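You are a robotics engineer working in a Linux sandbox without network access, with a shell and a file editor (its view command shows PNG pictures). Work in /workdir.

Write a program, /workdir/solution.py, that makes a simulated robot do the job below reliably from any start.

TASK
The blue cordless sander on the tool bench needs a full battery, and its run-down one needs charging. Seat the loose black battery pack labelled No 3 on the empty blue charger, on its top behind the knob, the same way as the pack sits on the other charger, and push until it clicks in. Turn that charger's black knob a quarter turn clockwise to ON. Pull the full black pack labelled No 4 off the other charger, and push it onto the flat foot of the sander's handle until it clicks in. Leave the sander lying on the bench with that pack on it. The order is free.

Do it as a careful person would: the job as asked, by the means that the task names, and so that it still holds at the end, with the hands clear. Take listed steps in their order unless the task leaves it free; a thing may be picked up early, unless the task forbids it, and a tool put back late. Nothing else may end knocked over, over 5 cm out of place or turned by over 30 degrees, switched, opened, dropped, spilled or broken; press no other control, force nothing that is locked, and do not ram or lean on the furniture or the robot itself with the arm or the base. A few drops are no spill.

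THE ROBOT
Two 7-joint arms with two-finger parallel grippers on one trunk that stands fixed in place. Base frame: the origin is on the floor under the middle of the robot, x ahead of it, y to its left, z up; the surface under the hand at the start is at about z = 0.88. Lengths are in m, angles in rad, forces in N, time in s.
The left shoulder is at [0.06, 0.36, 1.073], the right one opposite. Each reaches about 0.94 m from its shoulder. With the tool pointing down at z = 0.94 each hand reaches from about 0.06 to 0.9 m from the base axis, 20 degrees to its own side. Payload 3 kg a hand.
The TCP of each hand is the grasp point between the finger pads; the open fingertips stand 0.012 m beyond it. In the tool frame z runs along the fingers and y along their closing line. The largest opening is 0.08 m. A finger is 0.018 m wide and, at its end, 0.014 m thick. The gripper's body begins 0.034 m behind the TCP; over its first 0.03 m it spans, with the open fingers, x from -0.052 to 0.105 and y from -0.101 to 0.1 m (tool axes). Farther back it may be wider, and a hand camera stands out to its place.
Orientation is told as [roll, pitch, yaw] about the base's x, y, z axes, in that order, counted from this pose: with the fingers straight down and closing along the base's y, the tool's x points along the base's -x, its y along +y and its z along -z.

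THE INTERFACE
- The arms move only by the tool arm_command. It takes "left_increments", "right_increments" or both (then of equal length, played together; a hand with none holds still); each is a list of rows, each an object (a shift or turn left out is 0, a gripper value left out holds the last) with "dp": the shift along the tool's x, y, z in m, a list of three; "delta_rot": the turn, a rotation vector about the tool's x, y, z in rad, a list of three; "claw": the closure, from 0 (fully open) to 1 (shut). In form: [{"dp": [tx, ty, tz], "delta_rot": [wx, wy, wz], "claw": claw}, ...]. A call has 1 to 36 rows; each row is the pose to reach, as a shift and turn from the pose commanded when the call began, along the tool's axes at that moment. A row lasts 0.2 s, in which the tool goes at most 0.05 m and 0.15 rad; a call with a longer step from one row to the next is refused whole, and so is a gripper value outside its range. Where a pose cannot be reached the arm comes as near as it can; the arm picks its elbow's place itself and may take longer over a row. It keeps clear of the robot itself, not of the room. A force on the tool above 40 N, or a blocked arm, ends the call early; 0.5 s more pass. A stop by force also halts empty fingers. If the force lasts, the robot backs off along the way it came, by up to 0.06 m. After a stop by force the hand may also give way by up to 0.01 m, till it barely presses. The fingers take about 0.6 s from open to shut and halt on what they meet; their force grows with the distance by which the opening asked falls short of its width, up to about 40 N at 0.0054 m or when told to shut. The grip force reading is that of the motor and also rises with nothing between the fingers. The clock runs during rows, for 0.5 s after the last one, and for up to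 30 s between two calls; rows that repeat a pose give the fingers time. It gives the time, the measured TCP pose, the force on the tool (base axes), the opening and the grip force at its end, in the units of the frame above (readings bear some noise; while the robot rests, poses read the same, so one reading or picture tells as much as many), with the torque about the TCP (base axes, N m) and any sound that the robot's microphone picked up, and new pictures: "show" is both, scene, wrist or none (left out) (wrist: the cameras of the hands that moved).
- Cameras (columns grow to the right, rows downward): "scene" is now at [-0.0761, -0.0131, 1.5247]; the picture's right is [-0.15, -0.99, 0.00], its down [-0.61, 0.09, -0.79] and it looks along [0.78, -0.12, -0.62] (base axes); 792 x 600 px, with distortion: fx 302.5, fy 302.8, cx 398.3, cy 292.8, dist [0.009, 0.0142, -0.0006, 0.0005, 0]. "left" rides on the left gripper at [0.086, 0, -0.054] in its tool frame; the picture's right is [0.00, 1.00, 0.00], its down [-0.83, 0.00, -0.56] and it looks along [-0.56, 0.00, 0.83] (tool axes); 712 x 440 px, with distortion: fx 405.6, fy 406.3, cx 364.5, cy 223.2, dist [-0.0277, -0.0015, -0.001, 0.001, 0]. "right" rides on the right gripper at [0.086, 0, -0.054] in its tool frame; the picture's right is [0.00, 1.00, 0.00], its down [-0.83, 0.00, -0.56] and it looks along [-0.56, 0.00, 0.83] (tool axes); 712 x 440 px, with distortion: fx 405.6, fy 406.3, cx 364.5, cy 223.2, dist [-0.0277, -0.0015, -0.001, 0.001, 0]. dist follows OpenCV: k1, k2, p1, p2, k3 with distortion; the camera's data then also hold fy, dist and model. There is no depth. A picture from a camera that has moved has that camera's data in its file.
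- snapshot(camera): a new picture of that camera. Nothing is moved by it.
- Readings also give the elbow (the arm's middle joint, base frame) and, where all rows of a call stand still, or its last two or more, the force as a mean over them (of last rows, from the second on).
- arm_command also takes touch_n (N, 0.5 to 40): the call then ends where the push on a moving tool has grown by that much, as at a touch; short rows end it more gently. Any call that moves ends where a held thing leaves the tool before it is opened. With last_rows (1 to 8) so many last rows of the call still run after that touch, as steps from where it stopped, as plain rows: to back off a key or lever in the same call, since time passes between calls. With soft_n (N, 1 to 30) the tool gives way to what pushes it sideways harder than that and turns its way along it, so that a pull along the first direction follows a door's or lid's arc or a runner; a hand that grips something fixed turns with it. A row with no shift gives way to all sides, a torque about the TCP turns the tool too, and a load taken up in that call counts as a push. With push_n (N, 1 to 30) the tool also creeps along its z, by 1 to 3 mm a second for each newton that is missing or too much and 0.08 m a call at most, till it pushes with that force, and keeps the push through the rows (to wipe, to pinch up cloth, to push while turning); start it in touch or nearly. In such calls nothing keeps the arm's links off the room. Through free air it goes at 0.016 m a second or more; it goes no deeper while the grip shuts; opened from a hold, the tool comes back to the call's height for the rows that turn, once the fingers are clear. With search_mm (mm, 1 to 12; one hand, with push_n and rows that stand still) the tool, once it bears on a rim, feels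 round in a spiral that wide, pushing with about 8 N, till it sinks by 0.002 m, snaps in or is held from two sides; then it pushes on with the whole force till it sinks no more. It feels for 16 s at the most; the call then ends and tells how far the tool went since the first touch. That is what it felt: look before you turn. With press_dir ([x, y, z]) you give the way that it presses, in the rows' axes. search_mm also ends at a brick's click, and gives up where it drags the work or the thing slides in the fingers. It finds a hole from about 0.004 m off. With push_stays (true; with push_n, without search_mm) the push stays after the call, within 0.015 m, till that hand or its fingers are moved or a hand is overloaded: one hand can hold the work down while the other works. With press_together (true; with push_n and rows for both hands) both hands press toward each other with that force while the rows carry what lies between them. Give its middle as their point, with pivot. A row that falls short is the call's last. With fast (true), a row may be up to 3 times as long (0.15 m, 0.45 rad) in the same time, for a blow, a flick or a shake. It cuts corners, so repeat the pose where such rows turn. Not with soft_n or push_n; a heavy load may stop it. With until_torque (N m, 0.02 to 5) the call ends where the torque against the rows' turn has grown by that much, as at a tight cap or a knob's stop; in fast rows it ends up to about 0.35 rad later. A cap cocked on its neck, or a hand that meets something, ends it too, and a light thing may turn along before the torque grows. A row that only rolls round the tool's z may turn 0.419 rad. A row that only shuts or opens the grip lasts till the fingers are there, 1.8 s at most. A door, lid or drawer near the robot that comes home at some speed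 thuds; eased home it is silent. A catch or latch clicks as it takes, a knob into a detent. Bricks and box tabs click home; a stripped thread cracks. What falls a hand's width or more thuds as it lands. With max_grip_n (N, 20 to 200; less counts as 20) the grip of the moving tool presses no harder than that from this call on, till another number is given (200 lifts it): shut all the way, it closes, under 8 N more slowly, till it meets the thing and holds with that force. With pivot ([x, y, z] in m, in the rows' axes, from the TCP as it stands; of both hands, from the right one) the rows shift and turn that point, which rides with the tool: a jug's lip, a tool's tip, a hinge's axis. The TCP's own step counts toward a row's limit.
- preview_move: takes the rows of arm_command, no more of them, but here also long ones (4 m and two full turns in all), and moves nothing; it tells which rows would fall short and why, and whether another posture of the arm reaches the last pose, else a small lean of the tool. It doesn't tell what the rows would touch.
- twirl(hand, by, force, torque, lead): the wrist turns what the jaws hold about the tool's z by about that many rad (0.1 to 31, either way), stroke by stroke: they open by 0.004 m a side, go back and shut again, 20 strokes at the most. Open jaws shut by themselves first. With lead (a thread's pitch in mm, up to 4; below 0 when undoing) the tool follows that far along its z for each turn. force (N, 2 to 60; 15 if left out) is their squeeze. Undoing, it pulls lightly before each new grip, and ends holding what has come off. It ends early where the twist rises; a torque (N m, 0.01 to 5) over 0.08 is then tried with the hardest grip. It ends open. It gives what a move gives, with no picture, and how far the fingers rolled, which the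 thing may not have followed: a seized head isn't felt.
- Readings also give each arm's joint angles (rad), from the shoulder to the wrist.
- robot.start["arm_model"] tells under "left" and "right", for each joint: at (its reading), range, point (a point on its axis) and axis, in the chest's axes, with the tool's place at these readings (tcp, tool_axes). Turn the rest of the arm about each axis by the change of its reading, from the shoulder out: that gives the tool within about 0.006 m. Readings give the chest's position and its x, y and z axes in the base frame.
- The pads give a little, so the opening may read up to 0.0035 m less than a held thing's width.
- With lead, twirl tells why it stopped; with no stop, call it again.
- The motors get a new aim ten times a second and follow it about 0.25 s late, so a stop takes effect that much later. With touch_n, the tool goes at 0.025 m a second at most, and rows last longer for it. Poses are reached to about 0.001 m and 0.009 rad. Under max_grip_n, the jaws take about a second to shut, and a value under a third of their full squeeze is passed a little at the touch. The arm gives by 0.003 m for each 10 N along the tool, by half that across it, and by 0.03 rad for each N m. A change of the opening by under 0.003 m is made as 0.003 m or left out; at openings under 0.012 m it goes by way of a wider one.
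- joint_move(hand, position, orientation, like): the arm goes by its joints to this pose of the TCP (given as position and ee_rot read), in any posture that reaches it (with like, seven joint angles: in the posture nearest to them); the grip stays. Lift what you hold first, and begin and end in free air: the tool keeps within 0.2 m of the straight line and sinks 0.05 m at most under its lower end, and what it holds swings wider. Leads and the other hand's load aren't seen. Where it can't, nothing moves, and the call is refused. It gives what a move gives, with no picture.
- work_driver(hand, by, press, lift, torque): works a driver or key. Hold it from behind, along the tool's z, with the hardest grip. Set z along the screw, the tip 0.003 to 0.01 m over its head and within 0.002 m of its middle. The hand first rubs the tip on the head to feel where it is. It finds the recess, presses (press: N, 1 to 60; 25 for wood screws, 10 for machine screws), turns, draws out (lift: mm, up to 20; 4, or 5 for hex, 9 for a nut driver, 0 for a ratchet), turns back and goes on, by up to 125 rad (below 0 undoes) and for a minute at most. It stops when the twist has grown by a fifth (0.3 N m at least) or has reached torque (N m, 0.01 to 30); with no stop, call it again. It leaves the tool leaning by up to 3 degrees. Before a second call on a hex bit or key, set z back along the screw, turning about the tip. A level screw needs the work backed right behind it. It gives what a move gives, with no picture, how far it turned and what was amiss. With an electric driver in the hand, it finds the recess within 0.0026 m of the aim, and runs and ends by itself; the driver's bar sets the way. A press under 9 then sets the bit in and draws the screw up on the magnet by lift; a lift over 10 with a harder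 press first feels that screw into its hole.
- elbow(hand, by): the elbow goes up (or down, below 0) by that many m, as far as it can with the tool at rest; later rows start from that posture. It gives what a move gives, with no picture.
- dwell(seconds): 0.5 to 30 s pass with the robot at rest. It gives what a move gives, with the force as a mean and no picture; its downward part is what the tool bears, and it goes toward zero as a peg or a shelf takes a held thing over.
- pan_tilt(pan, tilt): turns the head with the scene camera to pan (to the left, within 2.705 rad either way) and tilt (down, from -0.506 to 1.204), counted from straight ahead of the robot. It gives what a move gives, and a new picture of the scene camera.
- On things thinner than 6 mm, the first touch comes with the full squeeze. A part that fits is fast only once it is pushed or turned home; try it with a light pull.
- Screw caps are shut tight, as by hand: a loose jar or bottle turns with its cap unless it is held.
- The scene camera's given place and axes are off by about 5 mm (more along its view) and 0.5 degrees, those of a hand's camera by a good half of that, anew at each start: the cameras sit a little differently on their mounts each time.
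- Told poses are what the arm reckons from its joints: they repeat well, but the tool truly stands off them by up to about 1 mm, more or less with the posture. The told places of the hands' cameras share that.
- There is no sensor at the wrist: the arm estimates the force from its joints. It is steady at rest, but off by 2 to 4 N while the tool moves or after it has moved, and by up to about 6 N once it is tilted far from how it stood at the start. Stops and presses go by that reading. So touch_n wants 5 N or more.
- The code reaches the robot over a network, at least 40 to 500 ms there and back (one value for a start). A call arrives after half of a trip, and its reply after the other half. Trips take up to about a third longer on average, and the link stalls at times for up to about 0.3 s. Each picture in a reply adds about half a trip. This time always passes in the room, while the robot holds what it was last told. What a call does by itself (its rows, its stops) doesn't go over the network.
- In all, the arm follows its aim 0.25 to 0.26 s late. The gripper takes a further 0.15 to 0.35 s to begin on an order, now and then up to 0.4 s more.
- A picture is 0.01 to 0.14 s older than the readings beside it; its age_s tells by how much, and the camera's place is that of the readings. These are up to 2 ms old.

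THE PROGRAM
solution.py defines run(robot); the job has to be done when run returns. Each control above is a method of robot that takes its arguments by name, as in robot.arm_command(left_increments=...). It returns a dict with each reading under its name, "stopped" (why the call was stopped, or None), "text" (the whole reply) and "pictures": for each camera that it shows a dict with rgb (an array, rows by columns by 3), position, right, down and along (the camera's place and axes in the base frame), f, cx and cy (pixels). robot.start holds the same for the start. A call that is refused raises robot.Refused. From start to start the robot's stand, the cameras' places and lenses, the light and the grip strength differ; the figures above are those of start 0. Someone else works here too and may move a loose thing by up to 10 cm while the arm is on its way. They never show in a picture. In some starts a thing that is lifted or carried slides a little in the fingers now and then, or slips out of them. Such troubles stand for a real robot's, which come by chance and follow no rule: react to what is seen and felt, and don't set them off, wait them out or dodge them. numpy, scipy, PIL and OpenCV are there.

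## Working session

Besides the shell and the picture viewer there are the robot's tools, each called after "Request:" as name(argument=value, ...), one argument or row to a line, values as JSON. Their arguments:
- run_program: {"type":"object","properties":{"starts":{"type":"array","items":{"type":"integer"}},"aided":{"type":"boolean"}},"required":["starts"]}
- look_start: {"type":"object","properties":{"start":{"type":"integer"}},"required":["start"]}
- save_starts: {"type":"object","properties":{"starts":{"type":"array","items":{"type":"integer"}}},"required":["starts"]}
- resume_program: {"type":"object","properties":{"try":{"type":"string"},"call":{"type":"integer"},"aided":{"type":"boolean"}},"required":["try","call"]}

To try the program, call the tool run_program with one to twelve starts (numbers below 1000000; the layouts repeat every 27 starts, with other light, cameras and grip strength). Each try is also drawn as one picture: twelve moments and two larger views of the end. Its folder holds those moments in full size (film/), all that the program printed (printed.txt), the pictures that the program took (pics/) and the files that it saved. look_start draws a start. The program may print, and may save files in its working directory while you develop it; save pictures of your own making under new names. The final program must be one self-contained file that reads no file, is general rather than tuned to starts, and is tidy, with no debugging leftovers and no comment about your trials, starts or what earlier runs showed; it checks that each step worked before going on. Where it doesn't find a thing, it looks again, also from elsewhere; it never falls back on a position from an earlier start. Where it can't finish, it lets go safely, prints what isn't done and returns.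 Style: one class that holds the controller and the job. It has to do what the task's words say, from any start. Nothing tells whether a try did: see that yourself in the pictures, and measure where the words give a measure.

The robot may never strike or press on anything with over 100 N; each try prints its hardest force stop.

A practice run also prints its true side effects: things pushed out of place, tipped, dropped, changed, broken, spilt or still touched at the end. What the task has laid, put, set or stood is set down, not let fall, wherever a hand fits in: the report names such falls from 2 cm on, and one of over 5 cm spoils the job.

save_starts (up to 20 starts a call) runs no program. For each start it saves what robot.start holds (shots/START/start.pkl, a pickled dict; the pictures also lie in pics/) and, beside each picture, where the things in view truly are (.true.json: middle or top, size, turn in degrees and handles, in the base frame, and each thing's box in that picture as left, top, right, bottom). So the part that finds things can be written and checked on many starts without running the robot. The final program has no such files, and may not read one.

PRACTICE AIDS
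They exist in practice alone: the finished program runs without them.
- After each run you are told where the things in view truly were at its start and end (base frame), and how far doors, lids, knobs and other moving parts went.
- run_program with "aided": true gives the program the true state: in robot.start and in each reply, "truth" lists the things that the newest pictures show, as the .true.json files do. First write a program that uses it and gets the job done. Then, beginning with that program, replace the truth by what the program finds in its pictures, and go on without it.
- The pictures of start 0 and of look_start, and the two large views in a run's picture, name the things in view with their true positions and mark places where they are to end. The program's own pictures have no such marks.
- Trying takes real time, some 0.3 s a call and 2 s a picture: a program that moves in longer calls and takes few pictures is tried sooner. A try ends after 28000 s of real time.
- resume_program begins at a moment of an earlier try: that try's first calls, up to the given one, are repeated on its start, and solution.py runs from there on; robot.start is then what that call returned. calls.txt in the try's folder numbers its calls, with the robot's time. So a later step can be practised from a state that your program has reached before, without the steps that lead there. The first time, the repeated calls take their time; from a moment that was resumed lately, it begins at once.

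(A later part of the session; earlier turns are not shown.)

```bash
cd /workdir; cat dev/p1.py
```

```text
"""Puts the run-down battery pack on charge and the full one on the cordless sander.

Things are found by matching models of their shape and colours to the pictures.
Poses are 4 x 4 matrices. The things' own frames are:
  pack     origin in its middle, x towards the latch, z out of the face with the lamps
  charger  origin on its top under the knob, x towards the back, z up
  sander   origin in the middle of the foot's flat face, x up the handle, y towards the pad
"""

from itertools import product
from types import SimpleNamespace

import cv2
import numpy as np
from numpy.linalg import inv, norm
from scipy.optimize import least_squares
from scipy.spatial.transform import Rotation
from scipy.special import expit

X, Y, Z = np.eye(3)
DEG = np.pi / 180


# ---------------------------------------------------------------- geometry

def pose(position=(0, 0, 0), axes=np.eye(3)):
    frame = np.eye(4)
    frame[:3, :3], frame[:3, 3] = axes, position
    return frame


def shift(x=0, y=0, z=0, rx=0, ry=0, rz=0):
    return pose((x, y, z), Rotation.from_rotvec((rx, ry, rz)).as_matrix())


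def unit(vector):
    return vector / norm(vector)


def turned(frame, x=0, y=0, z=0, rx=0, ry=0, rz=0):
    """The frame shifted along, and turned on the spot about, the base's axes."""
    return pose(frame[:3, 3] + (x, y, z), shift(0, 0, 0, rx, ry, rz)[:3, :3] @ frame[:3, :3])


def carry(frame, points):
    return np.asarray(points, float) @ frame[:3, :3].T + frame[:3, 3]


def heading(vector):
    return np.arctan2(vector[1], vector[0])


def wrap(angle):
    return (angle + np.pi) % (2 * np.pi) - np.pi


def apart(a, b):
    """The distance and the angle between two poses."""
    return norm(a[:3, 3] - b[:3, 3]), Rotation.from_matrix(a[:3, :3].T @ b[:3, :3]).magnitude()


def near(a, b, distance, angle):
    return bool(np.all(np.less(apart(a, b), (distance, angle))))


def levelled(frame):
    """The frame turned so that the steepest of its axes stands upright."""
    axis = frame[:3, abs(frame[2, :3]).argmax()]
    turn, _ = Rotation.align_vectors([Z * np.sign(axis[2])], [axis])
    return pose(frame[:3, 3], turn.as_matrix() @ frame[:3, :3])


def tool_pose(position, roll=0, pitch=0, yaw=0):
    return pose(position, Rotation.from_euler("xyz", (roll, pitch, yaw)).as_matrix() * (-1, 1, -1))


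def tool_angles(tool):
    return Rotation.from_matrix(tool[:3, :3] * (-1, 1, -1)).as_euler("xyz")


def grid(xs, ys, zs):
    return np.array(list(product(xs, ys, zs)), float)


def filled(boxes, spacing=0.018):
    """Points that fill boxes given by their low and high corners."""
    return np.vstack([grid(*(np.linspace(a, b, int((b - a) / spacing) + 2) for a, b in zip(*box)))
                      for box in boxes])


def bevelled(middle, half, bevel):
    """The corners of a box with bevelled edges."""
    signs = grid(*[(-1, 1)] * 3)
    return np.vstack([signs * (np.array(half) - bevel * (1 - axis)) for axis in np.eye(3)]) + middle


def patch(middle, half, normal, paint="light"):
    """A flat rectangle as a shape: corners, the way it faces, and the paint that it stands out by."""
    return np.unique(grid(*[(-1, 1)] * 3) * half, axis=0) + middle, normal, paint


# ---------------------------------------------------------------- the things

BENCH_HEIGHT = 0.88

PACK_HALF = np.array([0.055, 0.036, 0.030])
PACK_CORNERS = bevelled((0, 0, 0), PACK_HALF, 0.0072)
PACK_BOXES = [(-PACK_HALF, PACK_HALF)]
PACK_POINTS = filled(PACK_BOXES)
PACK_PRINTS = [  # middle, half size, normal, the least share of it that is bright, has sharp edges
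    ((-0.020, 0, 0.0306), (0.0203, 0.0102, 0), Z, 0.5, True),
    ((0.0398, 0, 0.0308), (0.0033, 0.006, 0), Z, 0.5, True),
    ((0.0308, 0, 0.0308), (0.0033, 0.006, 0), Z, 0.5, True),
    ((0.0173, 0, 0.0308), (0.008, 0.006, 0), Z, 0.0, False),
    ((0, -0.0364, 0.0018), (0.0253, 0, 0.0113), -Y, 0.5, True),
    ((0, 0.036, 0.001), (0.020, 0, 0.008), Y, 0.2, False),
    ((0.0555, 0, -0.0094), (0, 0.0253, 0.0092), X, 0.5, True),
]
PACK_OUTLINE = [(PACK_CORNERS, None, "dark")]
PACK_SHAPES = PACK_OUTLINE + [patch(*item[:3]) for item in PACK_PRINTS if item[4]]
PACK_FLIPS = [np.diag(d + (1.0,)) for d in ((1, 1, 1), (1, -1, -1), (-1, 1, -1), (-1, -1, 1))]
UPRIGHT = shift(z=PACK_HALF[2])
ON_SIDE = shift(z=PACK_HALF[1], rx=-90 * DEG)
ON_END = shift(z=PACK_HALF[0], ry=-90 * DEG)

CHARGER_HEIGHT = 0.05
CHARGER_BOXES = [((-0.040, -0.040, -0.05), (0.140, 0.110, 0)),
                 ((-0.025, -0.053, -0.05), (0.110, 0.123, -0.042)),
                 ((-0.015, -0.015, 0), (0.015, 0.015, 0.032)),
                 ((-0.014, 0.051, 0), (0.004, 0.099, 0.009))]
CHARGER_PLATE = [patch((0, 0, 0), (0.03, 0.03, 0), Z)]
CHARGER_SEAT = shift(0.09, 0.035, PACK_HALF[2], rz=90 * DEG)
CHARGER_MARKS = [  # points, their paint, weight
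    (np.vstack([grid((-0.022, 0.022), (-0.023, 0.023), [0]), grid([-0.023], (-0.01, 0.01), [0])]), "white", 0.4),
    (np.vstack([grid((-0.03, 0.02, 0.04), (0.042, 0.075, 0.1), [0]), grid((0.04, 0.08, 0.125), (-0.03, 0.1), [0])]),
     "blue", 0.4),
    (np.vstack([grid([-0.06], (-0.03, 0.035, 0.1), [-0.05]), grid((0.0, 0.05, 0.1), (-0.065, 0.135), [-0.02])]),
     "wood", 0.2),
]
KNOB_TOP = 0.032
KNOB_ON = -45 * DEG

SANDER_BOXES = [((0, -0.044, -0.036), (0.016, 0.044, 0.036)),
                ((0.016, -0.030, -0.025), (0.034, 0.026, 0.025)),
                ((0.034, -0.022, -0.016), (0.130, 0.018, 0.016)),
                ((0.088, 0.018, -0.010), (0.130, 0.037, 0.010)),
                ((0.126, -0.060, -0.036), (0.202, 0.140, 0.036)),
                ((0.038, 0.076, -0.028), (0.130, 0.132, 0.028)),
                ((0.104, 0.140, -0.036), (0.224, 0.156, 0.036))]
SANDER_POINTS = filled(SANDER_BOXES)
SANDER_FOOT = [(np.vstack([bevelled((0.008, 0, 0), (0.008, 0.044, 0.036), 0.004),
                           grid((0.0015, 0.0145), (-0.029, 0.029), [0.036])]), None, "blue")]
SANDER_STRIPE = [patch((0.077, -0.002, 0.0163), (0.043, 0.0055, 0), Z, "blue")]
SANDER_MARKS = [
    (grid((0.148, 0.164, 0.18), (0.01, 0.04, 0.07, 0.1), [0.02]), "blue", 0.25),
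    (grid([0.008], (-0.033, -0.015, 0.015, 0.033), (0.005, 0.025)), "blue", 0.2),
    (np.vstack([grid((0.15, 0.175), (-0.02, -0.04), [0.015]), grid((0.055, 0.08, 0.105), (0.092, 0.115), [0.015]),
                grid((0.06, 0.085, 0.11), (-0.015, 0.011), [0.008])]), "black", 0.35),
    (np.vstack([grid([-0.025], (-0.03, 0.03), [-0.03]), grid((0.05, 0.1), [-0.055], [-0.01]),
                grid([0.225], (0.0, 0.08), [0.01]), grid([0.01], (0.07, 0.12), [-0.02])]), "wood", 0.2),
]
SANDER_SEAT = pose((-PACK_HALF[2], 0, 0), np.column_stack([Y, -Z, -X]))
SANDER_HEIGHT = 0.036
HANDLE_GRASP = tool_pose((0.059, -0.002, 0.008), yaw=180 * DEG)
HANDLE_WIDTH = 0.04

FULL_OPENING = 0.08
HAND_BOXES = [((-0.052, -0.101, -0.10), (0.040, 0.101, -0.034)),
              ((0.040, -0.035, -0.08), (0.105, 0.035, -0.034))]
HAND_POINTS = np.vstack([filled(HAND_BOXES), filled([((-0.06, -0.06, -0.26), (0.06, 0.06, -0.12))], 0.04)])
CAMERA_PLACE = np.array([0.086, 0, -0.054])
CAMERA_AXIS = np.array([-0.56, 0, 0.83])


def finger_points(opening, side):
    inner = opening / 2
    points = filled([((-0.009, inner, -0.01), (0.009, inner + 0.015, 0.012)),
                     ((-0.011, inner + 0.004, -0.034), (0.011, inner + 0.027, -0.012))], 0.012)
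    return points * (1, side, 1)


GRIPPER_POINTS = np.vstack([HAND_POINTS, finger_points(FULL_OPENING, 1), finger_points(FULL_OPENING, -1)])


def pack_grasps():
    """The tool's poses in the pack's frame: square on a face, or slanted over an edge."""
    grasps = []
    for closing, step in product((Y, -Y, Z, -Z), range(8)):
        approach = X * np.cos(step * 45 * DEG) + np.cross(closing, X) * np.sin(step * 45 * DEG)
        reach = PACK_CORNERS @ approach
        entry = PACK_CORNERS[reach < reach.min() + 1e-6].mean(0)
        axes = np.column_stack([np.cross(closing, approach), closing, approach])
        for offset in (0, -0.032, 0.032) if step % 4 == 2 else (0,):
            grasps.append(SimpleNamespace(
                tool=pose(entry + 0.029 * approach + offset * X, axes), width=2 * abs(closing @ PACK_HALF),
                central=step % 4 == 2 and offset == 0, cost=2.0 * bool(offset)))
    return grasps


GRASPS = pack_grasps()


# ---------------------------------------------------------------- pictures

def make_view(picture, cast=0.0):
    """An undistorted picture with its camera's pose and a map, from 0 to 1, for each paint."""
    lens = np.array([[picture["f"], 0, picture["cx"]], [0, picture.get("fy", picture["f"]), picture["cy"]], [0, 0, 1]])
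    rgb = cv2.undistort(np.asarray(picture["rgb"], np.float32), lens, np.asarray(picture.get("dist", [0] * 5), float))
    red, green, blue = np.log(cv2.GaussianBlur(rgb, (0, 0), 0.9) + 6).transpose(2, 0, 1)
    light = (red + green + blue) / 3
    warm = red - blue - float(cast)
    grey = expit((0.22 - abs(warm)) / 0.05)
    black = grey * expit((np.log(np.float32(120)) - light) / 0.12)
    paints = {"light": light / 1.2, "warm": warm, "black": black, "coloured": 1 - black,
              "dark": black - 0.4 * light,
              "blue": expit((-warm - 0.2) / 0.06), "wood": expit((warm - 0.25) / 0.06), "grey": grey,
              "white": expit((0.33 - abs(warm)) / 0.05) * expit((light - np.log(np.float32(125))) / 0.1)}
    axes = Rotation.from_matrix(np.column_stack([picture["right"], picture["down"], picture["along"]]))
    shown = cv2.erode((rgb.sum(2) > 0).astype(np.float32), np.ones((7, 7)), borderValue=0)
    return SimpleNamespace(lens=lens, camera=pose(picture["position"], axes.as_matrix()), paints=paints, shown=shown)


def pixels(view, local):
    """Where points, given in the camera's frame, lie in the picture."""
    return local[..., :2] / np.maximum(local[..., 2:], 0.005) * view.lens[[0, 1], [0, 1]] + view.lens[:2, 2]


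def lookup(image, places):
    flat = places.reshape(-1, places.shape[-2], 2).astype(np.float32)
    return cv2.remap(image, flat, None, cv2.INTER_LINEAR).reshape(places.shape[:-1])


def paint_at(view, paint, points):
    """The paint at points of the base frame; 0 where they aren't shown."""
    places = pixels(view, carry(inv(view.camera), points))
    return lookup(view.paints[paint], places) * lookup(view.shown, places)


def colour_cast(views, chargers):
    """How warm the chargers' white plates look."""
    return np.median([paint_at(view, "warm", carry(frame, CHARGER_MARKS[0][0])) for view in views for frame in chargers])


def hide(view, points):
    """Leaves out the part of the picture that a convex body covers."""
    places = np.clip(pixels(view, carry(inv(view.camera), points)), -5000, 5000)
    hull = cv2.convexHull(places.astype(np.int32))
    cv2.fillConvexPoly(view.shown, hull, 0)
    cv2.polylines(view.shown, [hull], True, 0, 9)


def match(views, marks, frame, offsets):
    """How well the marks fit the views, from 0 to 1, for the frame moved by each offset."""
    return sum(weight * paint_at(view, paint, offsets[:, None] + carry(frame, points)).mean(1)
               for view in views for points, paint, weight in marks) / len(views)


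def distinct(found, distance, count):
    """The best scored poses that lie at least this far apart."""
    kept = []
    for score, frame in sorted(found, key=lambda item: -item[0]):
        if len(kept) < count and all(norm(frame[:3, 3] - other[:3, 3]) > distance for _, other in kept):
            kept.append((score, frame))
    return kept


def search(views, marks, middle, span, step, yaws, count=1):
    """Tries a level thing at all places within span of middle; gives the best as (score, pose)."""
    offsets = grid(*(np.arange(-s, s + step / 2, step) for s in span), [0])
    found = []
    for yaw in yaws:
        frame = shift(*middle, rz=yaw)
        scores = match(views, marks, frame, offsets)
        found += [(scores[i], turned(frame, *offsets[i])) for i in np.argsort(-scores)[:20 * count]]
    return distinct(found, 0.1, count)


def find_edges(view, shapes, seen, reach):
    """Looks for the shapes' edges within reach of where they should be.

    seen is the thing's pose in the camera's frame. A row of the result holds a point of an edge, the edge's
    normal in the picture, where along it the edge was found, the size of a pixel there, and a weight.
    """
    rows = [np.zeros((0, 8))]
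    for corners, normal, paint in shapes:
        local = carry(seen, corners)
        middle = local.mean(0)
        if local[:, 2].min() < 0.005 or normal is not None and seen[:3, :3] @ normal @ middle > -0.25 * norm(middle):
            continue
        places = pixels(view, local)
        ring = cv2.convexHull(places.astype(np.float32), returnPoints=False)[:, 0]
        points, normals = [], []
        for i, j in zip(ring, np.roll(ring, -1)):
            along = places[j] - places[i]
            count = min(int(norm(along) / 6), 20)
            for part in (np.arange(count) + 0.5) / max(count, 1) * 0.9 + 0.05:
                points.append(corners[i] + part * (corners[j] - corners[i]))
                normals.append(np.array([along[1], -along[0]]) / norm(along))
        if not points:
            continue
        local = carry(seen, points)
        shown = lookup(view.shown, pixels(view, local)) > 0.9
        if not shown.any():
            continue
        points, normals, local = np.array(points)[shown], np.array(normals)[shown], local[shown]
        places, size = pixels(view, local), local[:, 2] / view.lens[0, 0]
        limit = np.clip(reach / size, 2, 90)[:, None]
        steps = np.arange(-int(limit.max()) - 4, int(limit.max()) + 5)
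        lines = places[:, None] + steps[:, None] * normals[:, None]
        profile = lookup(view.paints[paint], lines)
        fall = profile[:, :-4] + profile[:, 1:-3] - profile[:, 3:-1] - profile[:, 4:]
        fall, steps = fall * lookup(view.shown, lines)[:, 2:-2], steps[2:-2]
        best = np.argmax(fall * np.exp(-0.5 * (steps / limit) ** 2) * (abs(steps) <= limit), 1).clip(1, len(steps) - 2)
        before, peak, after = (fall[np.arange(len(best)), best + k] for k in (-1, 0, 1))
        found = steps[best] + np.clip(0.5 * (before - after) / np.minimum(before - 2 * peak + after, -1e-6), -1, 1)
        rows.append(np.column_stack([points, normals, np.sum(places * normals, 1) + found, size,
                                     np.clip(peak / 0.6, 0, 1) ** 2]))
    return np.vstack(rows)


def edge_misses(view, edges, seen):
    return (np.sum(pixels(view, carry(seen, edges[:, :3])) * edges[:, 3:5], 1) - edges[:, 5]) * edges[:, 6]


def fit_edges(views, shapes, seen, spread, reach):
    """Fits unknowns of the given spreads so that the shapes' edges fall on those in the views.

    seen(unknowns, view) is the thing's pose in the camera's frame. Gives the unknowns, and the share of the
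    edges that were met.
    """
    spread = np.array(spread, float)
    scaled = np.zeros(len(spread))

    def misses(values):
        return np.concatenate([edge_misses(v, e, seen(values * spread, v)) for v, e in zip(views, edges)])

    def cost(values):
        miss = misses(values) / (0.3 * within)
        return np.concatenate([np.sign(miss) * np.sqrt(weights * np.log1p(miss ** 2)), 0.5 * values])

    for within in np.geomspace(reach, 0.0015, 5):
        edges = [find_edges(v, shapes, seen(scaled * spread, v), within) for v in views]
        weights = np.concatenate([e[:, 7] for e in edges])
        if len(weights) < 12:
            return scaled * spread, 0.0
        scaled = least_squares(cost, scaled, max_nfev=8).x
    return scaled * spread, float(np.mean((abs(misses(scaled)) < 0.001) & (weights > 0.25)))


def fit_pose(views, shapes, frame, reach=0.008, leaning=False):
    """The pose of a thing that rests near frame, and the share of its edges that were met.

    Unless it may be leaning, it keeps its tilt and about its height.
    """
    def place(v):
        return turned(frame, *v[:3], *(v[4:] if leaning else (0, 0)), v[3])

    spread = (0.02, 0.02, 0.02, 0.2, 0.2, 0.2) if leaning else (0.02, 0.02, 0.001, 0.2)
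    values, met = fit_edges(views, shapes, lambda v, view: inv(view.camera) @ place(v), spread, reach)
    return place(values), met


def print_mismatch(views, frame):
    """The share of a pack's faces at this pose where the views lack a print, or show one that shouldn't be there."""
    wrong, count = 0.0, 0.0
    for view, axis, sign in product(views, range(3), (-1, 1)):
        normal = sign * np.eye(3)[axis]
        facing = frame[:3, :3] @ normal @ unit(view.camera[:3, 3] - carry(frame, normal * PACK_HALF))
        points = grid(*([sign * half] if i == axis else np.arange(0.01 - half, half - 0.009, 0.002)
                        for i, half in enumerate(PACK_HALF)))
        light = paint_at(view, "light", carry(frame, points))
        points, light = points[light > 1], light[light > 1]
        outside = [(abs(points - middle) - half).max(1) for middle, half, *_ in PACK_PRINTS]
        plain = np.min(outside, 0) > 0.003
        if facing > 0.2 and plain.sum() > 30:
            bright = light > np.median(light[plain]) + 0.5
            lacking = [(gap < 0.001).sum() - bright[gap < 0.001].sum() / item[3]
                       for gap, item in zip(outside, PACK_PRINTS) if item[3]]
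            wrong += facing * (bright[plain].sum() + np.maximum(lacking, 0).sum())
            count += facing * len(points)
    return wrong / count if count else 1.0


def outline_marks(view, frame):
    """Marks just inside and just outside the outline that a pack at this pose has in the view."""
    places = pixels(view, carry(inv(view.camera) @ frame, PACK_CORNERS))
    ring = PACK_CORNERS[cv2.convexHull(places.astype(np.float32), returnPoints=False)[:, 0]]
    ring = np.vstack([ring, ring[0]])
    length = np.concatenate([[0], np.cumsum(norm(np.diff(ring, axis=0), axis=1))])
    rim = np.column_stack([np.interp(np.linspace(0, length[-1], 24, endpoint=False), length, c) for c in ring.T])
    return [(np.vstack([rim * 0.85, rim[::2] * 0.5]), "grey", 0.25), (rim * 0.85, "black", 0.35),
            (rim * 1.2, "coloured", 0.4)]


def match_outline(views, frame, offsets):
    """The best score, and the pose with it, of a pack's outline when the frame is moved by each offset."""
    scores = sum(match([view], outline_marks(view, frame), frame, offsets) for view in views) / len(views)
    return scores.max(), turned(frame, *offsets[scores.argmax()])


def search_pack(views, middles, count):
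    """Tries the pack's outline in each of its rests around points of what it may rest on."""
    offsets = grid(*[np.arange(-0.035, 0.04, 0.01)] * 2, [0])
    middles = [middle for middle in middles
               if max(paint_at(view, "black", middle + offsets + 0.035 * Z).mean() for view in views) > 0.2]
    found = []
    for rest in (UPRIGHT, ON_SIDE, ON_END):
        frames = [shift(*middle, rz=yaw) @ rest for middle in middles for yaw in np.arange(0, 180, 15) * DEG]
        found += distinct([match_outline(views, frame, offsets) for frame in frames], 0.025, count)
    return sorted(found, key=lambda item: -item[0])


def search_leaning_pack(views, middle, count):
    """Tries the pack's outline in all orientations around a point."""
    offsets = grid(*[np.arange(-0.024, 0.03, 0.012)] * 2, np.arange(-0.024, 0.05, 0.012))
    turns = Rotation.from_euler("xyz", grid(range(0, 180, 18), range(-81, 90, 18), range(0, 180, 18)) * DEG)
    found = [match_outline(views, pose(middle, axes), offsets) for axes in turns.as_matrix()]
    return sorted(found, key=lambda item: -item[0])[:count]


def fit_pack(views, rough, leaning=False):
    """A score, and the pose of a pack that rests near rough."""
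    frame, met = fit_pose(views, PACK_SHAPES, rough, leaning=leaning)
    return met - 4 * print_mismatch(views, frame), frame


def identify_pack(views, rough, leaning=False):
    """Like fit_pack where only the outline is known: the prints have to tell which way round the pack lies."""
    frame, _ = fit_pose(views, PACK_OUTLINE, rough, 0.012, leaning)
    mismatches = np.array([print_mismatch(views, frame @ flip) for flip in PACK_FLIPS])
    best, second = np.argsort(mismatches)[:2]
    score, frame = fit_pack(views, frame @ PACK_FLIPS[best], leaning)
    return score * (mismatches[second] - mismatches[best] > 0.015), frame
```

```bash
cd /workdir; sed -n 1,430p dev/p2.py
```

```text
def fit_held_pack(view, tool, held):
    """The share of its edges that were met, and the pose in the tool's frame, of a pack that may have slid."""
    values, met = fit_edges([view], PACK_SHAPES, lambda v, _: inv(view.camera) @ tool @ shift(*v) @ held,
                            (0.01, 0.001, 0.01, 0.005, 0.2, 0.005), 0.008)
    return met, shift(*values) @ held


def knob_angle(view, charger):
    """Where the white line on the knob points, in the charger's frame, and how clearly it shows."""
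    angles = np.arange(-180, 180, 2) * DEG
    line, left, right = (
        paint_at(view, "light", [carry(charger @ shift(rz=a), grid((0.005, 0.007, 0.009, 0.011), [y], [KNOB_TOP]))
                                 for a in angles]) for y in (0, 0.003, -0.003))
    contrast = (line - np.maximum(left, right)).mean(1)
    return angles[contrast.argmax()], contrast.max()


# ---------------------------------------------------------------- the arms

SIDES = {"left": 1, "right": -1}
OTHER = {"left": "right", "right": "left"}
SHOULDER = np.array([0.06, 0.36, 1.073])
UPPER_ARM, FOREARM, WRIST_LINK, FLANGE = 0.327, 0.393, 0.088, 0.207
PARKED = np.array([0.38, 0.52, 1.28])
PARKED_POSTURE = [-0.3, -0.6, 0, 2.1, 0, 1.65, -0.3]
STANDOFF = 0.075
HOVER = 0.03
GOOD_FIT = 0.55
PLATE_VIEWS = [  # for the right hand: point on the charger, distance, yaw, pitch
    ((0.02, -0.1), 0.30, 0, 17), ((0, 0), 0.20, -50, 0), ((0, 0), 0.21, 30, 30),
    ((0, -0.04), 0.22, 110, 0), ((-0.08, 0.03), 0.27, 45, 0)]


def nearest_hand(point):
    return "left" if point[1] > 0.1 else "right"


def easiest_yaw(hand, point):
    """The tool's yaw in the middle of what the wrist, helped by the elbow, can turn."""
    return heading(point - SHOULDER * (1, SIDES[hand], 1)) - SIDES[hand] * 55 * DEG


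def awkwardness(hand, tool):
    """How near to its limits the arm, with its elbow up, comes at this pose; infinite beyond them."""
    forearm = flange = carry(tool, -FLANGE * Z) - SHOULDER * (1, SIDES[hand], 1)
    along = tool[:3, 2]
    for _ in range(4):
        link = unit(forearm - forearm @ along * along)
        wrist = flange - WRIST_LINK * link
        span = norm(wrist)
        sag = np.arccos(np.clip((FOREARM ** 2 + span ** 2 - UPPER_ARM ** 2) / (2 * FOREARM * span), -1, 1)) + 12 * DEG
        across = unit(np.cross(Z, wrist))
        forearm = Rotation.from_rotvec(sag * across).apply(wrist / span)
    roll = np.arctan2(along @ across, along @ np.cross(across, forearm))
    bend = np.arccos(np.clip(forearm @ along, -1, 0.9999))
    twist = wrap(45 * DEG - SIDES[hand] * np.arctan2(link @ tool[:3, 1], -link @ tool[:3, 0]))
    shares = np.array([(span - 0.44) / 0.235, roll / (115 * DEG), 14 * DEG / bend, twist / (160 * DEG)])
    return 3 * np.sum(shares ** 4) if abs(shares).max() < 1 else np.inf


def upright(tool):
    return tool_pose(tool[:3, 3], yaw=tool_angles(tool)[2])


def corners(start, goal, height):
    """The corners of a way that crosses no lower than height; it makes wide turns with the tool upright."""
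    ends = [turned(tool, z=max(0, height - tool[2, 3])) for tool in (start, goal)]
    if abs(wrap(tool_angles(goal)[2] - tool_angles(start)[2])) > 20 * DEG:
        ends[1:1] = [upright(tool) for tool in ends if tool[2, 2] > -0.95]
    return ends


def line(hand, start, goal, step, turn):
    """The tool's poses on a straight way, turning the way round that the wrist allows."""
    ends = np.array([[*tool[:3, 3], *tool_angles(tool)] for tool in (start, goal)])
    for end in ends:
        middle = easiest_yaw(hand, end[:3])
        end[5] = middle + wrap(end[5] - middle)
    change = ends[1] - ends[0]
    count = int(max(norm(change[:3]) / step, norm(change[3:]) / turn)) + 1
    return [tool_pose(values[:3], *values[3:]) for values in np.linspace(*ends, count + 1)[1:]]


def between(hand, *tools, step=0.04, turn=0.13):
    return [tool for start, goal in zip(tools, tools[1:]) for tool in line(hand, start, goal, step, turn)]


def increments(start, tools):
    """The rows that lead from start through these poses; a turn may go on beyond half a circle."""
    rows, turn = [], np.zeros(3)
    for tool in tools:
        step = inv(start) @ tool
        short = Rotation.from_matrix(step[:3, :3]).as_rotvec()
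        long = short * (1 - 2 * np.pi / max(norm(short), 1e-9))
        turn = long if norm(short) > 0.5 and norm(long - turn) < norm(short - turn) else short
        rows.append({"dp": step[:3, 3].tolist(), "delta_rot": turn.tolist()})
    return rows


def looking_at(point, distance, yaw, pitch=0):
    return tool_pose(point, pitch=pitch, yaw=yaw) @ shift(*-(CAMERA_PLACE + distance * CAMERA_AXIS))


def pushing(pack):
    """The tool's pose with the fingertips on the top face of a pack that lies on its side."""
    return tool_pose(carry(pack, (0, 0, PACK_HALF[2] + 0.012)) + 0.008 * Z, pitch=-15 * DEG, yaw=heading(-pack[:3, 2]))


# ---------------------------------------------------------------- the job

BOXES = {"bench": [((-5, -5, -1), (5, 5, 0))], "empty charger": CHARGER_BOXES, "full charger": CHARGER_BOXES,
         "sander": SANDER_BOXES, "pack No 3": PACK_BOXES, "pack No 4": PACK_BOXES}
CHARGERS = ("empty charger", "full charger")
SEAT_TRIES = [(0, 0), (0, 0)] + [(0.003 * np.cos(a), 0.003 * np.sin(a)) for a in np.arange(0, 360, 60) * DEG]
FOOT_TRIES = (0, 0, 0.0025, -0.0025, 0.005, -0.005)
ALL_YAWS = np.arange(-180, 180, 10) * DEG


class BatterySwap:
    """Drives the robot and does the job."""

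    def __init__(self, robot):
        self.robot, self.state = robot, robot.start
        self.things = {"bench": shift(z=BENCH_HEIGHT)}
        self.mounts = {camera: np.eye(4) for camera in ("scene", *SIDES)}
        self.casts = {camera: 0.0 for camera in self.mounts}
        self.hand_for = {}  # the hand that measures and serves each charger
        self.setbacks = []  # grips that failed or were out of reach: (place, hand, grasp, added cost)
        self.pack = "pack No 3"  # the pack that is being worked on
        self.held = None  # its pose in the tool's frame while a hand holds it
        self.carrier = self.grasp = self.taken_from = None  # that hand, its grasp, and where it took the pack
        self.holder = None  # the hand that holds the sander
        self.home = None  # where the sander lay when a hand first touched it, until it is back there

    # ------------------------------------------------------------ moving

    def tool(self, hand):
        return tool_pose(self.state[hand + "_position"], *self.state[hand + "_ee_rot"])

    def opening(self, hand):
        return self.state[hand + "_opening"]

    def command(self, hand, rows, **options):
        """Plays rows; tells whether they ran to their end."""
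        self.state = self.robot.arm_command(**{hand + "_increments": rows}, **options)
        return not self.state["stopped"]

    def heard(self, sound):
        return any(line.startswith("heard") and sound in line for line in self.state["text"].splitlines())

    def set_claw(self, hand, claw):
        self.command(hand, [{"claw": claw}])

    def grips(self, hand, width):
        return abs(self.opening(hand) - width) < 0.005

    def grip(self, hand, width):
        """Closes the fingers up to a thing, then firmly; tells whether they hold something of its width."""
        self.set_claw(hand, 1 - width / FULL_OPENING)
        return any(self.command(hand, [{"claw": 1.0}]) for _ in range(2)) and self.grips(hand, width)

    def move(self, hand, *goals, step=0.04, turn=0.13, **options):
        """Moves the tool straight from goal to goal; tells whether nothing stopped it."""
        start, rows = self.tool(hand), min(36, int(2.7 / turn))
        tools = between(hand, start, *goals, step=step, turn=turn)
        for first in range(0, len(tools), rows):
            part = tools[first:first + rows]
            if not self.command(hand, increments(start, part), **options):
                return False
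            start = part[-1]
        return True

    def feel_to(self, hand, goal):
        """Goes the last stretch to a pose slowly, halting at a touch; tells whether it got there."""
        for _ in range(2):
            self.move(hand, goal, step=0.005, touch_n=8)
            if near(self.tool(hand), goal, 0.004, 3 * DEG):
                return True
        return False

    def reaches(self, hand, *goals):
        self.park(OTHER[hand])
        stops = [self.tool(hand), *goals]
        way = [corner for start, goal in zip(stops, goals) for corner in corners(start, goal, 0)[1:]]
        rows = increments(stops[0], between(hand, stops[0], *way, step=0.3, turn=0.6))
        return "fall short" not in self.robot.preview_move(**{hand + "_increments": rows})["text"]

    def clearance(self, points, *without):
        """How far the points keep from all known things but those named."""
        gaps = [np.inf]
        for name, frame in self.things.items():
            if name not in without:
                local = carry(inv(frame), points).T
                gaps += [np.maximum(np.c_[[low]].T - local, local - np.c_[[high]].T).max(0).min()
                         for low, high in BOXES[name]]
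        return min(gaps)

    def cross(self, hand, goal):
        """Takes the tool through free air, at the lowest height that clears everything."""
        points, without, step, margin = GRIPPER_POINTS, (), 0.04, 0.02
        if hand == self.carrier:
            points, without = np.vstack([points, carry(self.held, PACK_POINTS)]), (self.pack,)
            step, margin = 0.025, 0.025
        start = self.tool(hand)
        for height in np.arange(min(start[2, 3], goal[2, 3]), 1.5, 0.01):
            way = corners(start, goal, height)
            if all(self.clearance(carry(tool, points), *without) > margin
                   for tool in [way[0], *between(hand, *way, step=0.02)]):
                break
        return self.move(hand, way[0], *way, way[-1], goal, step=step)

    def at(self, hand, goal):
        return near(self.tool(hand), goal, 0.015, 4 * DEG)

    def park(self, hand):
        """Takes a hand aside; an arm that has wound itself up is brought there by its joints."""
        goal = tool_pose(PARKED * (1, SIDES[hand], 1))
        if not self.at(hand, goal):
            self.cross(hand, goal)
        if not self.at(hand, goal):
            self.move(hand, turned(self.tool(hand), z=max(0, PARKED[2] - self.tool(hand)[2, 3])))
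            self.state = self.robot.joint_move(hand=hand, position=goal[:3, 3].tolist(), orientation=[0, 0, 0],
                                               like=PARKED_POSTURE)

    def travel(self, hand, goal):
        """Takes the empty tool to a pose, with the other arm aside unless it holds the sander."""
        if OTHER[hand] != self.holder:
            self.park(OTHER[hand])
        if not self.cross(hand, goal):
            raise RuntimeError(f"the {hand} hand was stopped on its way")
        return self.at(hand, goal)

    def press(self, hand, way, travel):
        """Pushes in small steps until something clicks in, then eases off; tells whether it clicked."""
        start, rest = self.tool(hand), np.array(self.state[hand + "_force"])
        pushed, clicked = 0.0, False
        while not clicked and pushed < travel:
            force = (rest - self.state[hand + "_force"]) @ way
            if force > 37:
                break
            step = 0.003 if force < 24 else 0.0015
            if not self.command(hand, increments(start, [turned(start, *way * step)] * 2)):
                return self.heard("snap")
            pushed, clicked = pushed + step, self.heard("snap")
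        give = pushed - (self.tool(hand) - start)[:3, 3] @ way
        self.command(hand, increments(start, [turned(start, *-way * give * part) for part in (0.5, 1)]))
        return clicked or self.heard("snap")

    def let_go(self, hand, claw=0.0):
        """Opens the fingers and draws them back."""
        self.set_claw(hand, claw)
        if hand == self.carrier:
            self.carrier = None
        if hand == self.holder:
            self.holder = None
        self.move(hand, self.tool(hand) @ shift(z=-STANDOFF), step=0.02)

    # ------------------------------------------------------------ looking

    def view(self, camera):
        view = make_view(self.robot.snapshot(camera=camera)["pictures"][camera], self.casts[camera])
        view.camera = view.camera @ self.mounts[camera]
        if camera in SIDES:
            for side in (1, -1):
                hide(view, carry(self.tool(camera), finger_points(self.opening(camera), side)))
        return view

    def look(self, hand, tool):
        self.travel(hand, tool)
        return self.view(hand)

    def views_of(self, point, distance):
        """Yields a hand's views of a point: a steep one, then slanted ones from one side after another."""
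        for pitch, count in ((10 * DEG, 1), (-10 * DEG, 3)):
            tools = [looking_at(point, distance, yaw, pitch) for yaw in ALL_YAWS[::6]]
            options = [(awkwardness(hand, tool) + 0.5 * (hand != nearest_hand(point)), hand, tool)
                       for hand, tool in product(SIDES, tools)]
            for cost, hand, tool in sorted(options, key=lambda option: option[0])[:count]:
                if cost < np.inf:
                    yield self.look(hand, tool)

    def overviews(self):
        """Yields the head's views of the bench, in one direction after another."""
        for hand in SIDES:
            self.park(hand)
        for pan in (0, -0.5, 0.5):
            self.state = self.robot.pan_tilt(pan=pan, tilt=0.7)
            yield self.view("scene")

    def bench_height(self):
        return self.things["bench"][2, 3]

    def find_chargers(self):
        for view in self.overviews():
            middle = (0.58, 0, BENCH_HEIGHT + CHARGER_HEIGHT)
            found = search([view], CHARGER_MARKS, middle, (0.3, 0.65), 0.01, ALL_YAWS, 2)
            if len(found) == 2 and found[1][0] > 0.64:
                frames = sorted((frame for _, frame in found), key=lambda frame: paint_at(
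                    view, "black", carry(frame @ CHARGER_SEAT, 0.7 * PACK_POINTS)).mean())
                self.things.update(zip(CHARGERS, frames))
                self.things["pack No 4"] = frames[1] @ CHARGER_SEAT
                self.casts["scene"] = colour_cast([view], frames)
                return
        raise RuntimeError("the two chargers are not to be seen")

    def calibrate(self, hand, name):
        """Measures a charger, and how the hand's camera sits on its mount, from views of the knob's plate."""
        for _ in range(3):
            rough, side = self.things[name], -SIDES[hand]
            views = []
            for (x, y), distance, yaw, pitch in PLATE_VIEWS:
                views.append(self.look(hand, looking_at(carry(rough, (x, side * y, 0)), distance, side * yaw * DEG, pitch * DEG)))
            yaws = heading(rough[:3, 0]) + np.arange(-20, 21, 4) * DEG
            (_, rough), = search(views, CHARGER_MARKS, rough[:3, 3], (0.05, 0.05), 0.003, yaws)
            values, met = fit_edges(
                views, CHARGER_PLATE, lambda v, view: inv(view.camera @ shift(*v[4:])) @ turned(rough, *v[:3], rz=v[3]),
                [0.01, 0.01, 0.01, 0.05] + [0.003] * 3 + [0.006] * 3, 0.01)
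            self.things[name] = turned(rough, *values[:3], rz=values[3])
            if met > GOOD_FIT:
                self.mounts[hand] = self.mounts[hand] @ shift(*values[4:])
                self.casts[hand] = colour_cast(views, [self.things[name]])
                return
        raise RuntimeError(f"the plate of the {name} can't be measured")

    def sander_guesses(self):
        if "sander" in self.things:
            yield self.things["sander"]
        for view in self.overviews():
            middle = (0.55, 0, self.bench_height() + SANDER_HEIGHT)
            for score, frame in search([self.without_known(view, "sander")], SANDER_MARKS, middle, (0.3, 0.7), 0.01, ALL_YAWS):
                if score > 0.6:
                    yield frame

    def without_known(self, view, sought):
        """The view without the chargers and the packs on them."""
        for name, frame in self.things.items():
            if name != sought and (name.startswith("pack") or name in CHARGERS and sought == "sander"):
                hide(view, carry(frame, filled(BOXES[name][:1])))
        return view

    def refit_sander(self, view, rough):
        frame, met = fit_pose([view], SANDER_FOOT + ([] if self.holder else SANDER_STRIPE), rough, 0.012)
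        if met > 0.3:
            self.things["sander"] = turned(frame, z=self.bench_height() + SANDER_HEIGHT - frame[2, 3])
        return met > 0.3

    def find_sander(self):
        for guess in self.sander_guesses():
            for view in self.views_of(carry(guess, (0.07, 0.03, 0)), 0.28):
                (score, rough), = search([view], SANDER_MARKS, guess[:3, 3], (0.13, 0.13), 0.008, ALL_YAWS)
                if score > 0.65 and self.refit_sander(self.without_known(view, "sander"), rough):
                    return
        raise RuntimeError("the sander is not to be seen")

    def support(self, point):
        """The point of the bench, or of a charger's top, under a point."""
        for name in CHARGERS:
            low, high = np.array(CHARGER_BOXES[0])[:, :2]
            local = carry(inv(self.things[name]), point)[:2]
            if np.all(local > low) and np.all(local < high):
                return np.array([*point[:2], self.things[name][2, 3]])
        return np.array([*point[:2], self.bench_height()])

    def pack_guesses(self):
        if self.pack in self.things:
            yield self.things[self.pack][:3, 3]
        for view in self.overviews():
            middles = [self.support(point) for point in grid(np.arange(0.3, 0.86, 0.07), np.arange(-0.7, 0.7, 0.07), [0])]
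            for score, frame in distinct(search_pack([self.without_known(view, self.pack)], middles, 3), 0.08, 2):
                if score > 0.65:
                    yield frame[:3, 3]

    def resting(self, pack):
        """The pack's pose let down onto what is under its middle."""
        return turned(pack, z=self.support(pack[:3, 3])[2] - carry(pack, PACK_CORNERS)[:, 2].min())

    def accept_pack(self, *fits):
        """Takes the best of these fits of the pack as its pose if it is good; tells whether it is."""
        score, frame = max(fits, key=lambda fit: fit[0], default=(0, None))
        if score > GOOD_FIT:
            settled = self.resting(levelled(frame))
            self.things[self.pack] = settled if near(settled, frame, 0.01, 3 * DEG) else frame
        return score > GOOD_FIT

    def find_pack_near(self, point):
        """Looks for the pack as it was expected, then lying flat anywhere near the point, then leaning."""
        expected = [self.resting(levelled(frame)) for name, frame in self.things.items() if name == self.pack]
        middles = [self.support(point + offset) for offset in grid(*[np.arange(-0.14, 0.15, 0.07)] * 2, [0])]
        views = []
        for view in self.views_of(self.support(point) + 0.03 * Z, 0.28):
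            views.append(self.without_known(view, self.pack))
            if self.accept_pack(*(fit_pack([view], frame) for frame in expected)) or self.accept_pack(
                    *(identify_pack([view], frame) for _, frame in search_pack([view], middles, 2)[:4])):
                return True
        for _, rough in distinct(search_pack(views, middles, 2), 0.05, 2) if views else ():
            found = search_leaning_pack(views, rough[:3, 3], 6)
            if self.accept_pack(*(identify_pack(views, frame, leaning=True) for _, frame in found)):
                return True
        return False

    def find_pack(self):
        if not any(self.find_pack_near(guess) for guess in self.pack_guesses()):
            raise RuntimeError(f"{self.pack} is not to be seen")

    def survey(self):
        self.find_chargers()
        self.hand_for = dict(zip(sorted(CHARGERS, key=lambda name: -self.things[name][1, 3]), SIDES))
        for name, hand in self.hand_for.items():
            self.calibrate(hand, name)
        self.things["pack No 4"] = self.things["full charger"] @ CHARGER_SEAT
        self.things["bench"] = shift(z=np.mean([self.things[name][2, 3] for name in CHARGERS]) - CHARGER_HEIGHT)
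        self.find_sander()

    # ------------------------------------------------------------ handling a pack

    def spots(self):
        """Points of the bench in front of the chargers."""
        return [carry(self.things[name], (-0.16, y, -CHARGER_HEIGHT)) for name in CHARGERS for y in (-0.09, 0.04)]

    def free_places(self):
        """Poses of the pack at the free spots, in the rests in which it can be gripped anew and in its present one."""
        rests, lying = [UPRIGHT, ON_END, ON_END @ PACK_FLIPS[2]], levelled(self.things[self.pack])[:3, :3]
        if all(rest[2, :3] @ lying[2] < 0.5 for rest in rests):
            rests.append(pose(abs(lying[2]) @ PACK_HALF * Z, lying))
        places = [shift(*spot, rz=yaw) @ rest for spot, yaw, rest in product(self.spots(), ALL_YAWS[::3], rests)]
        return [place for place in places if self.clearance(carry(place, PACK_POINTS), "bench", self.pack) > 0.02]

    def grip_costs(self, place):
```

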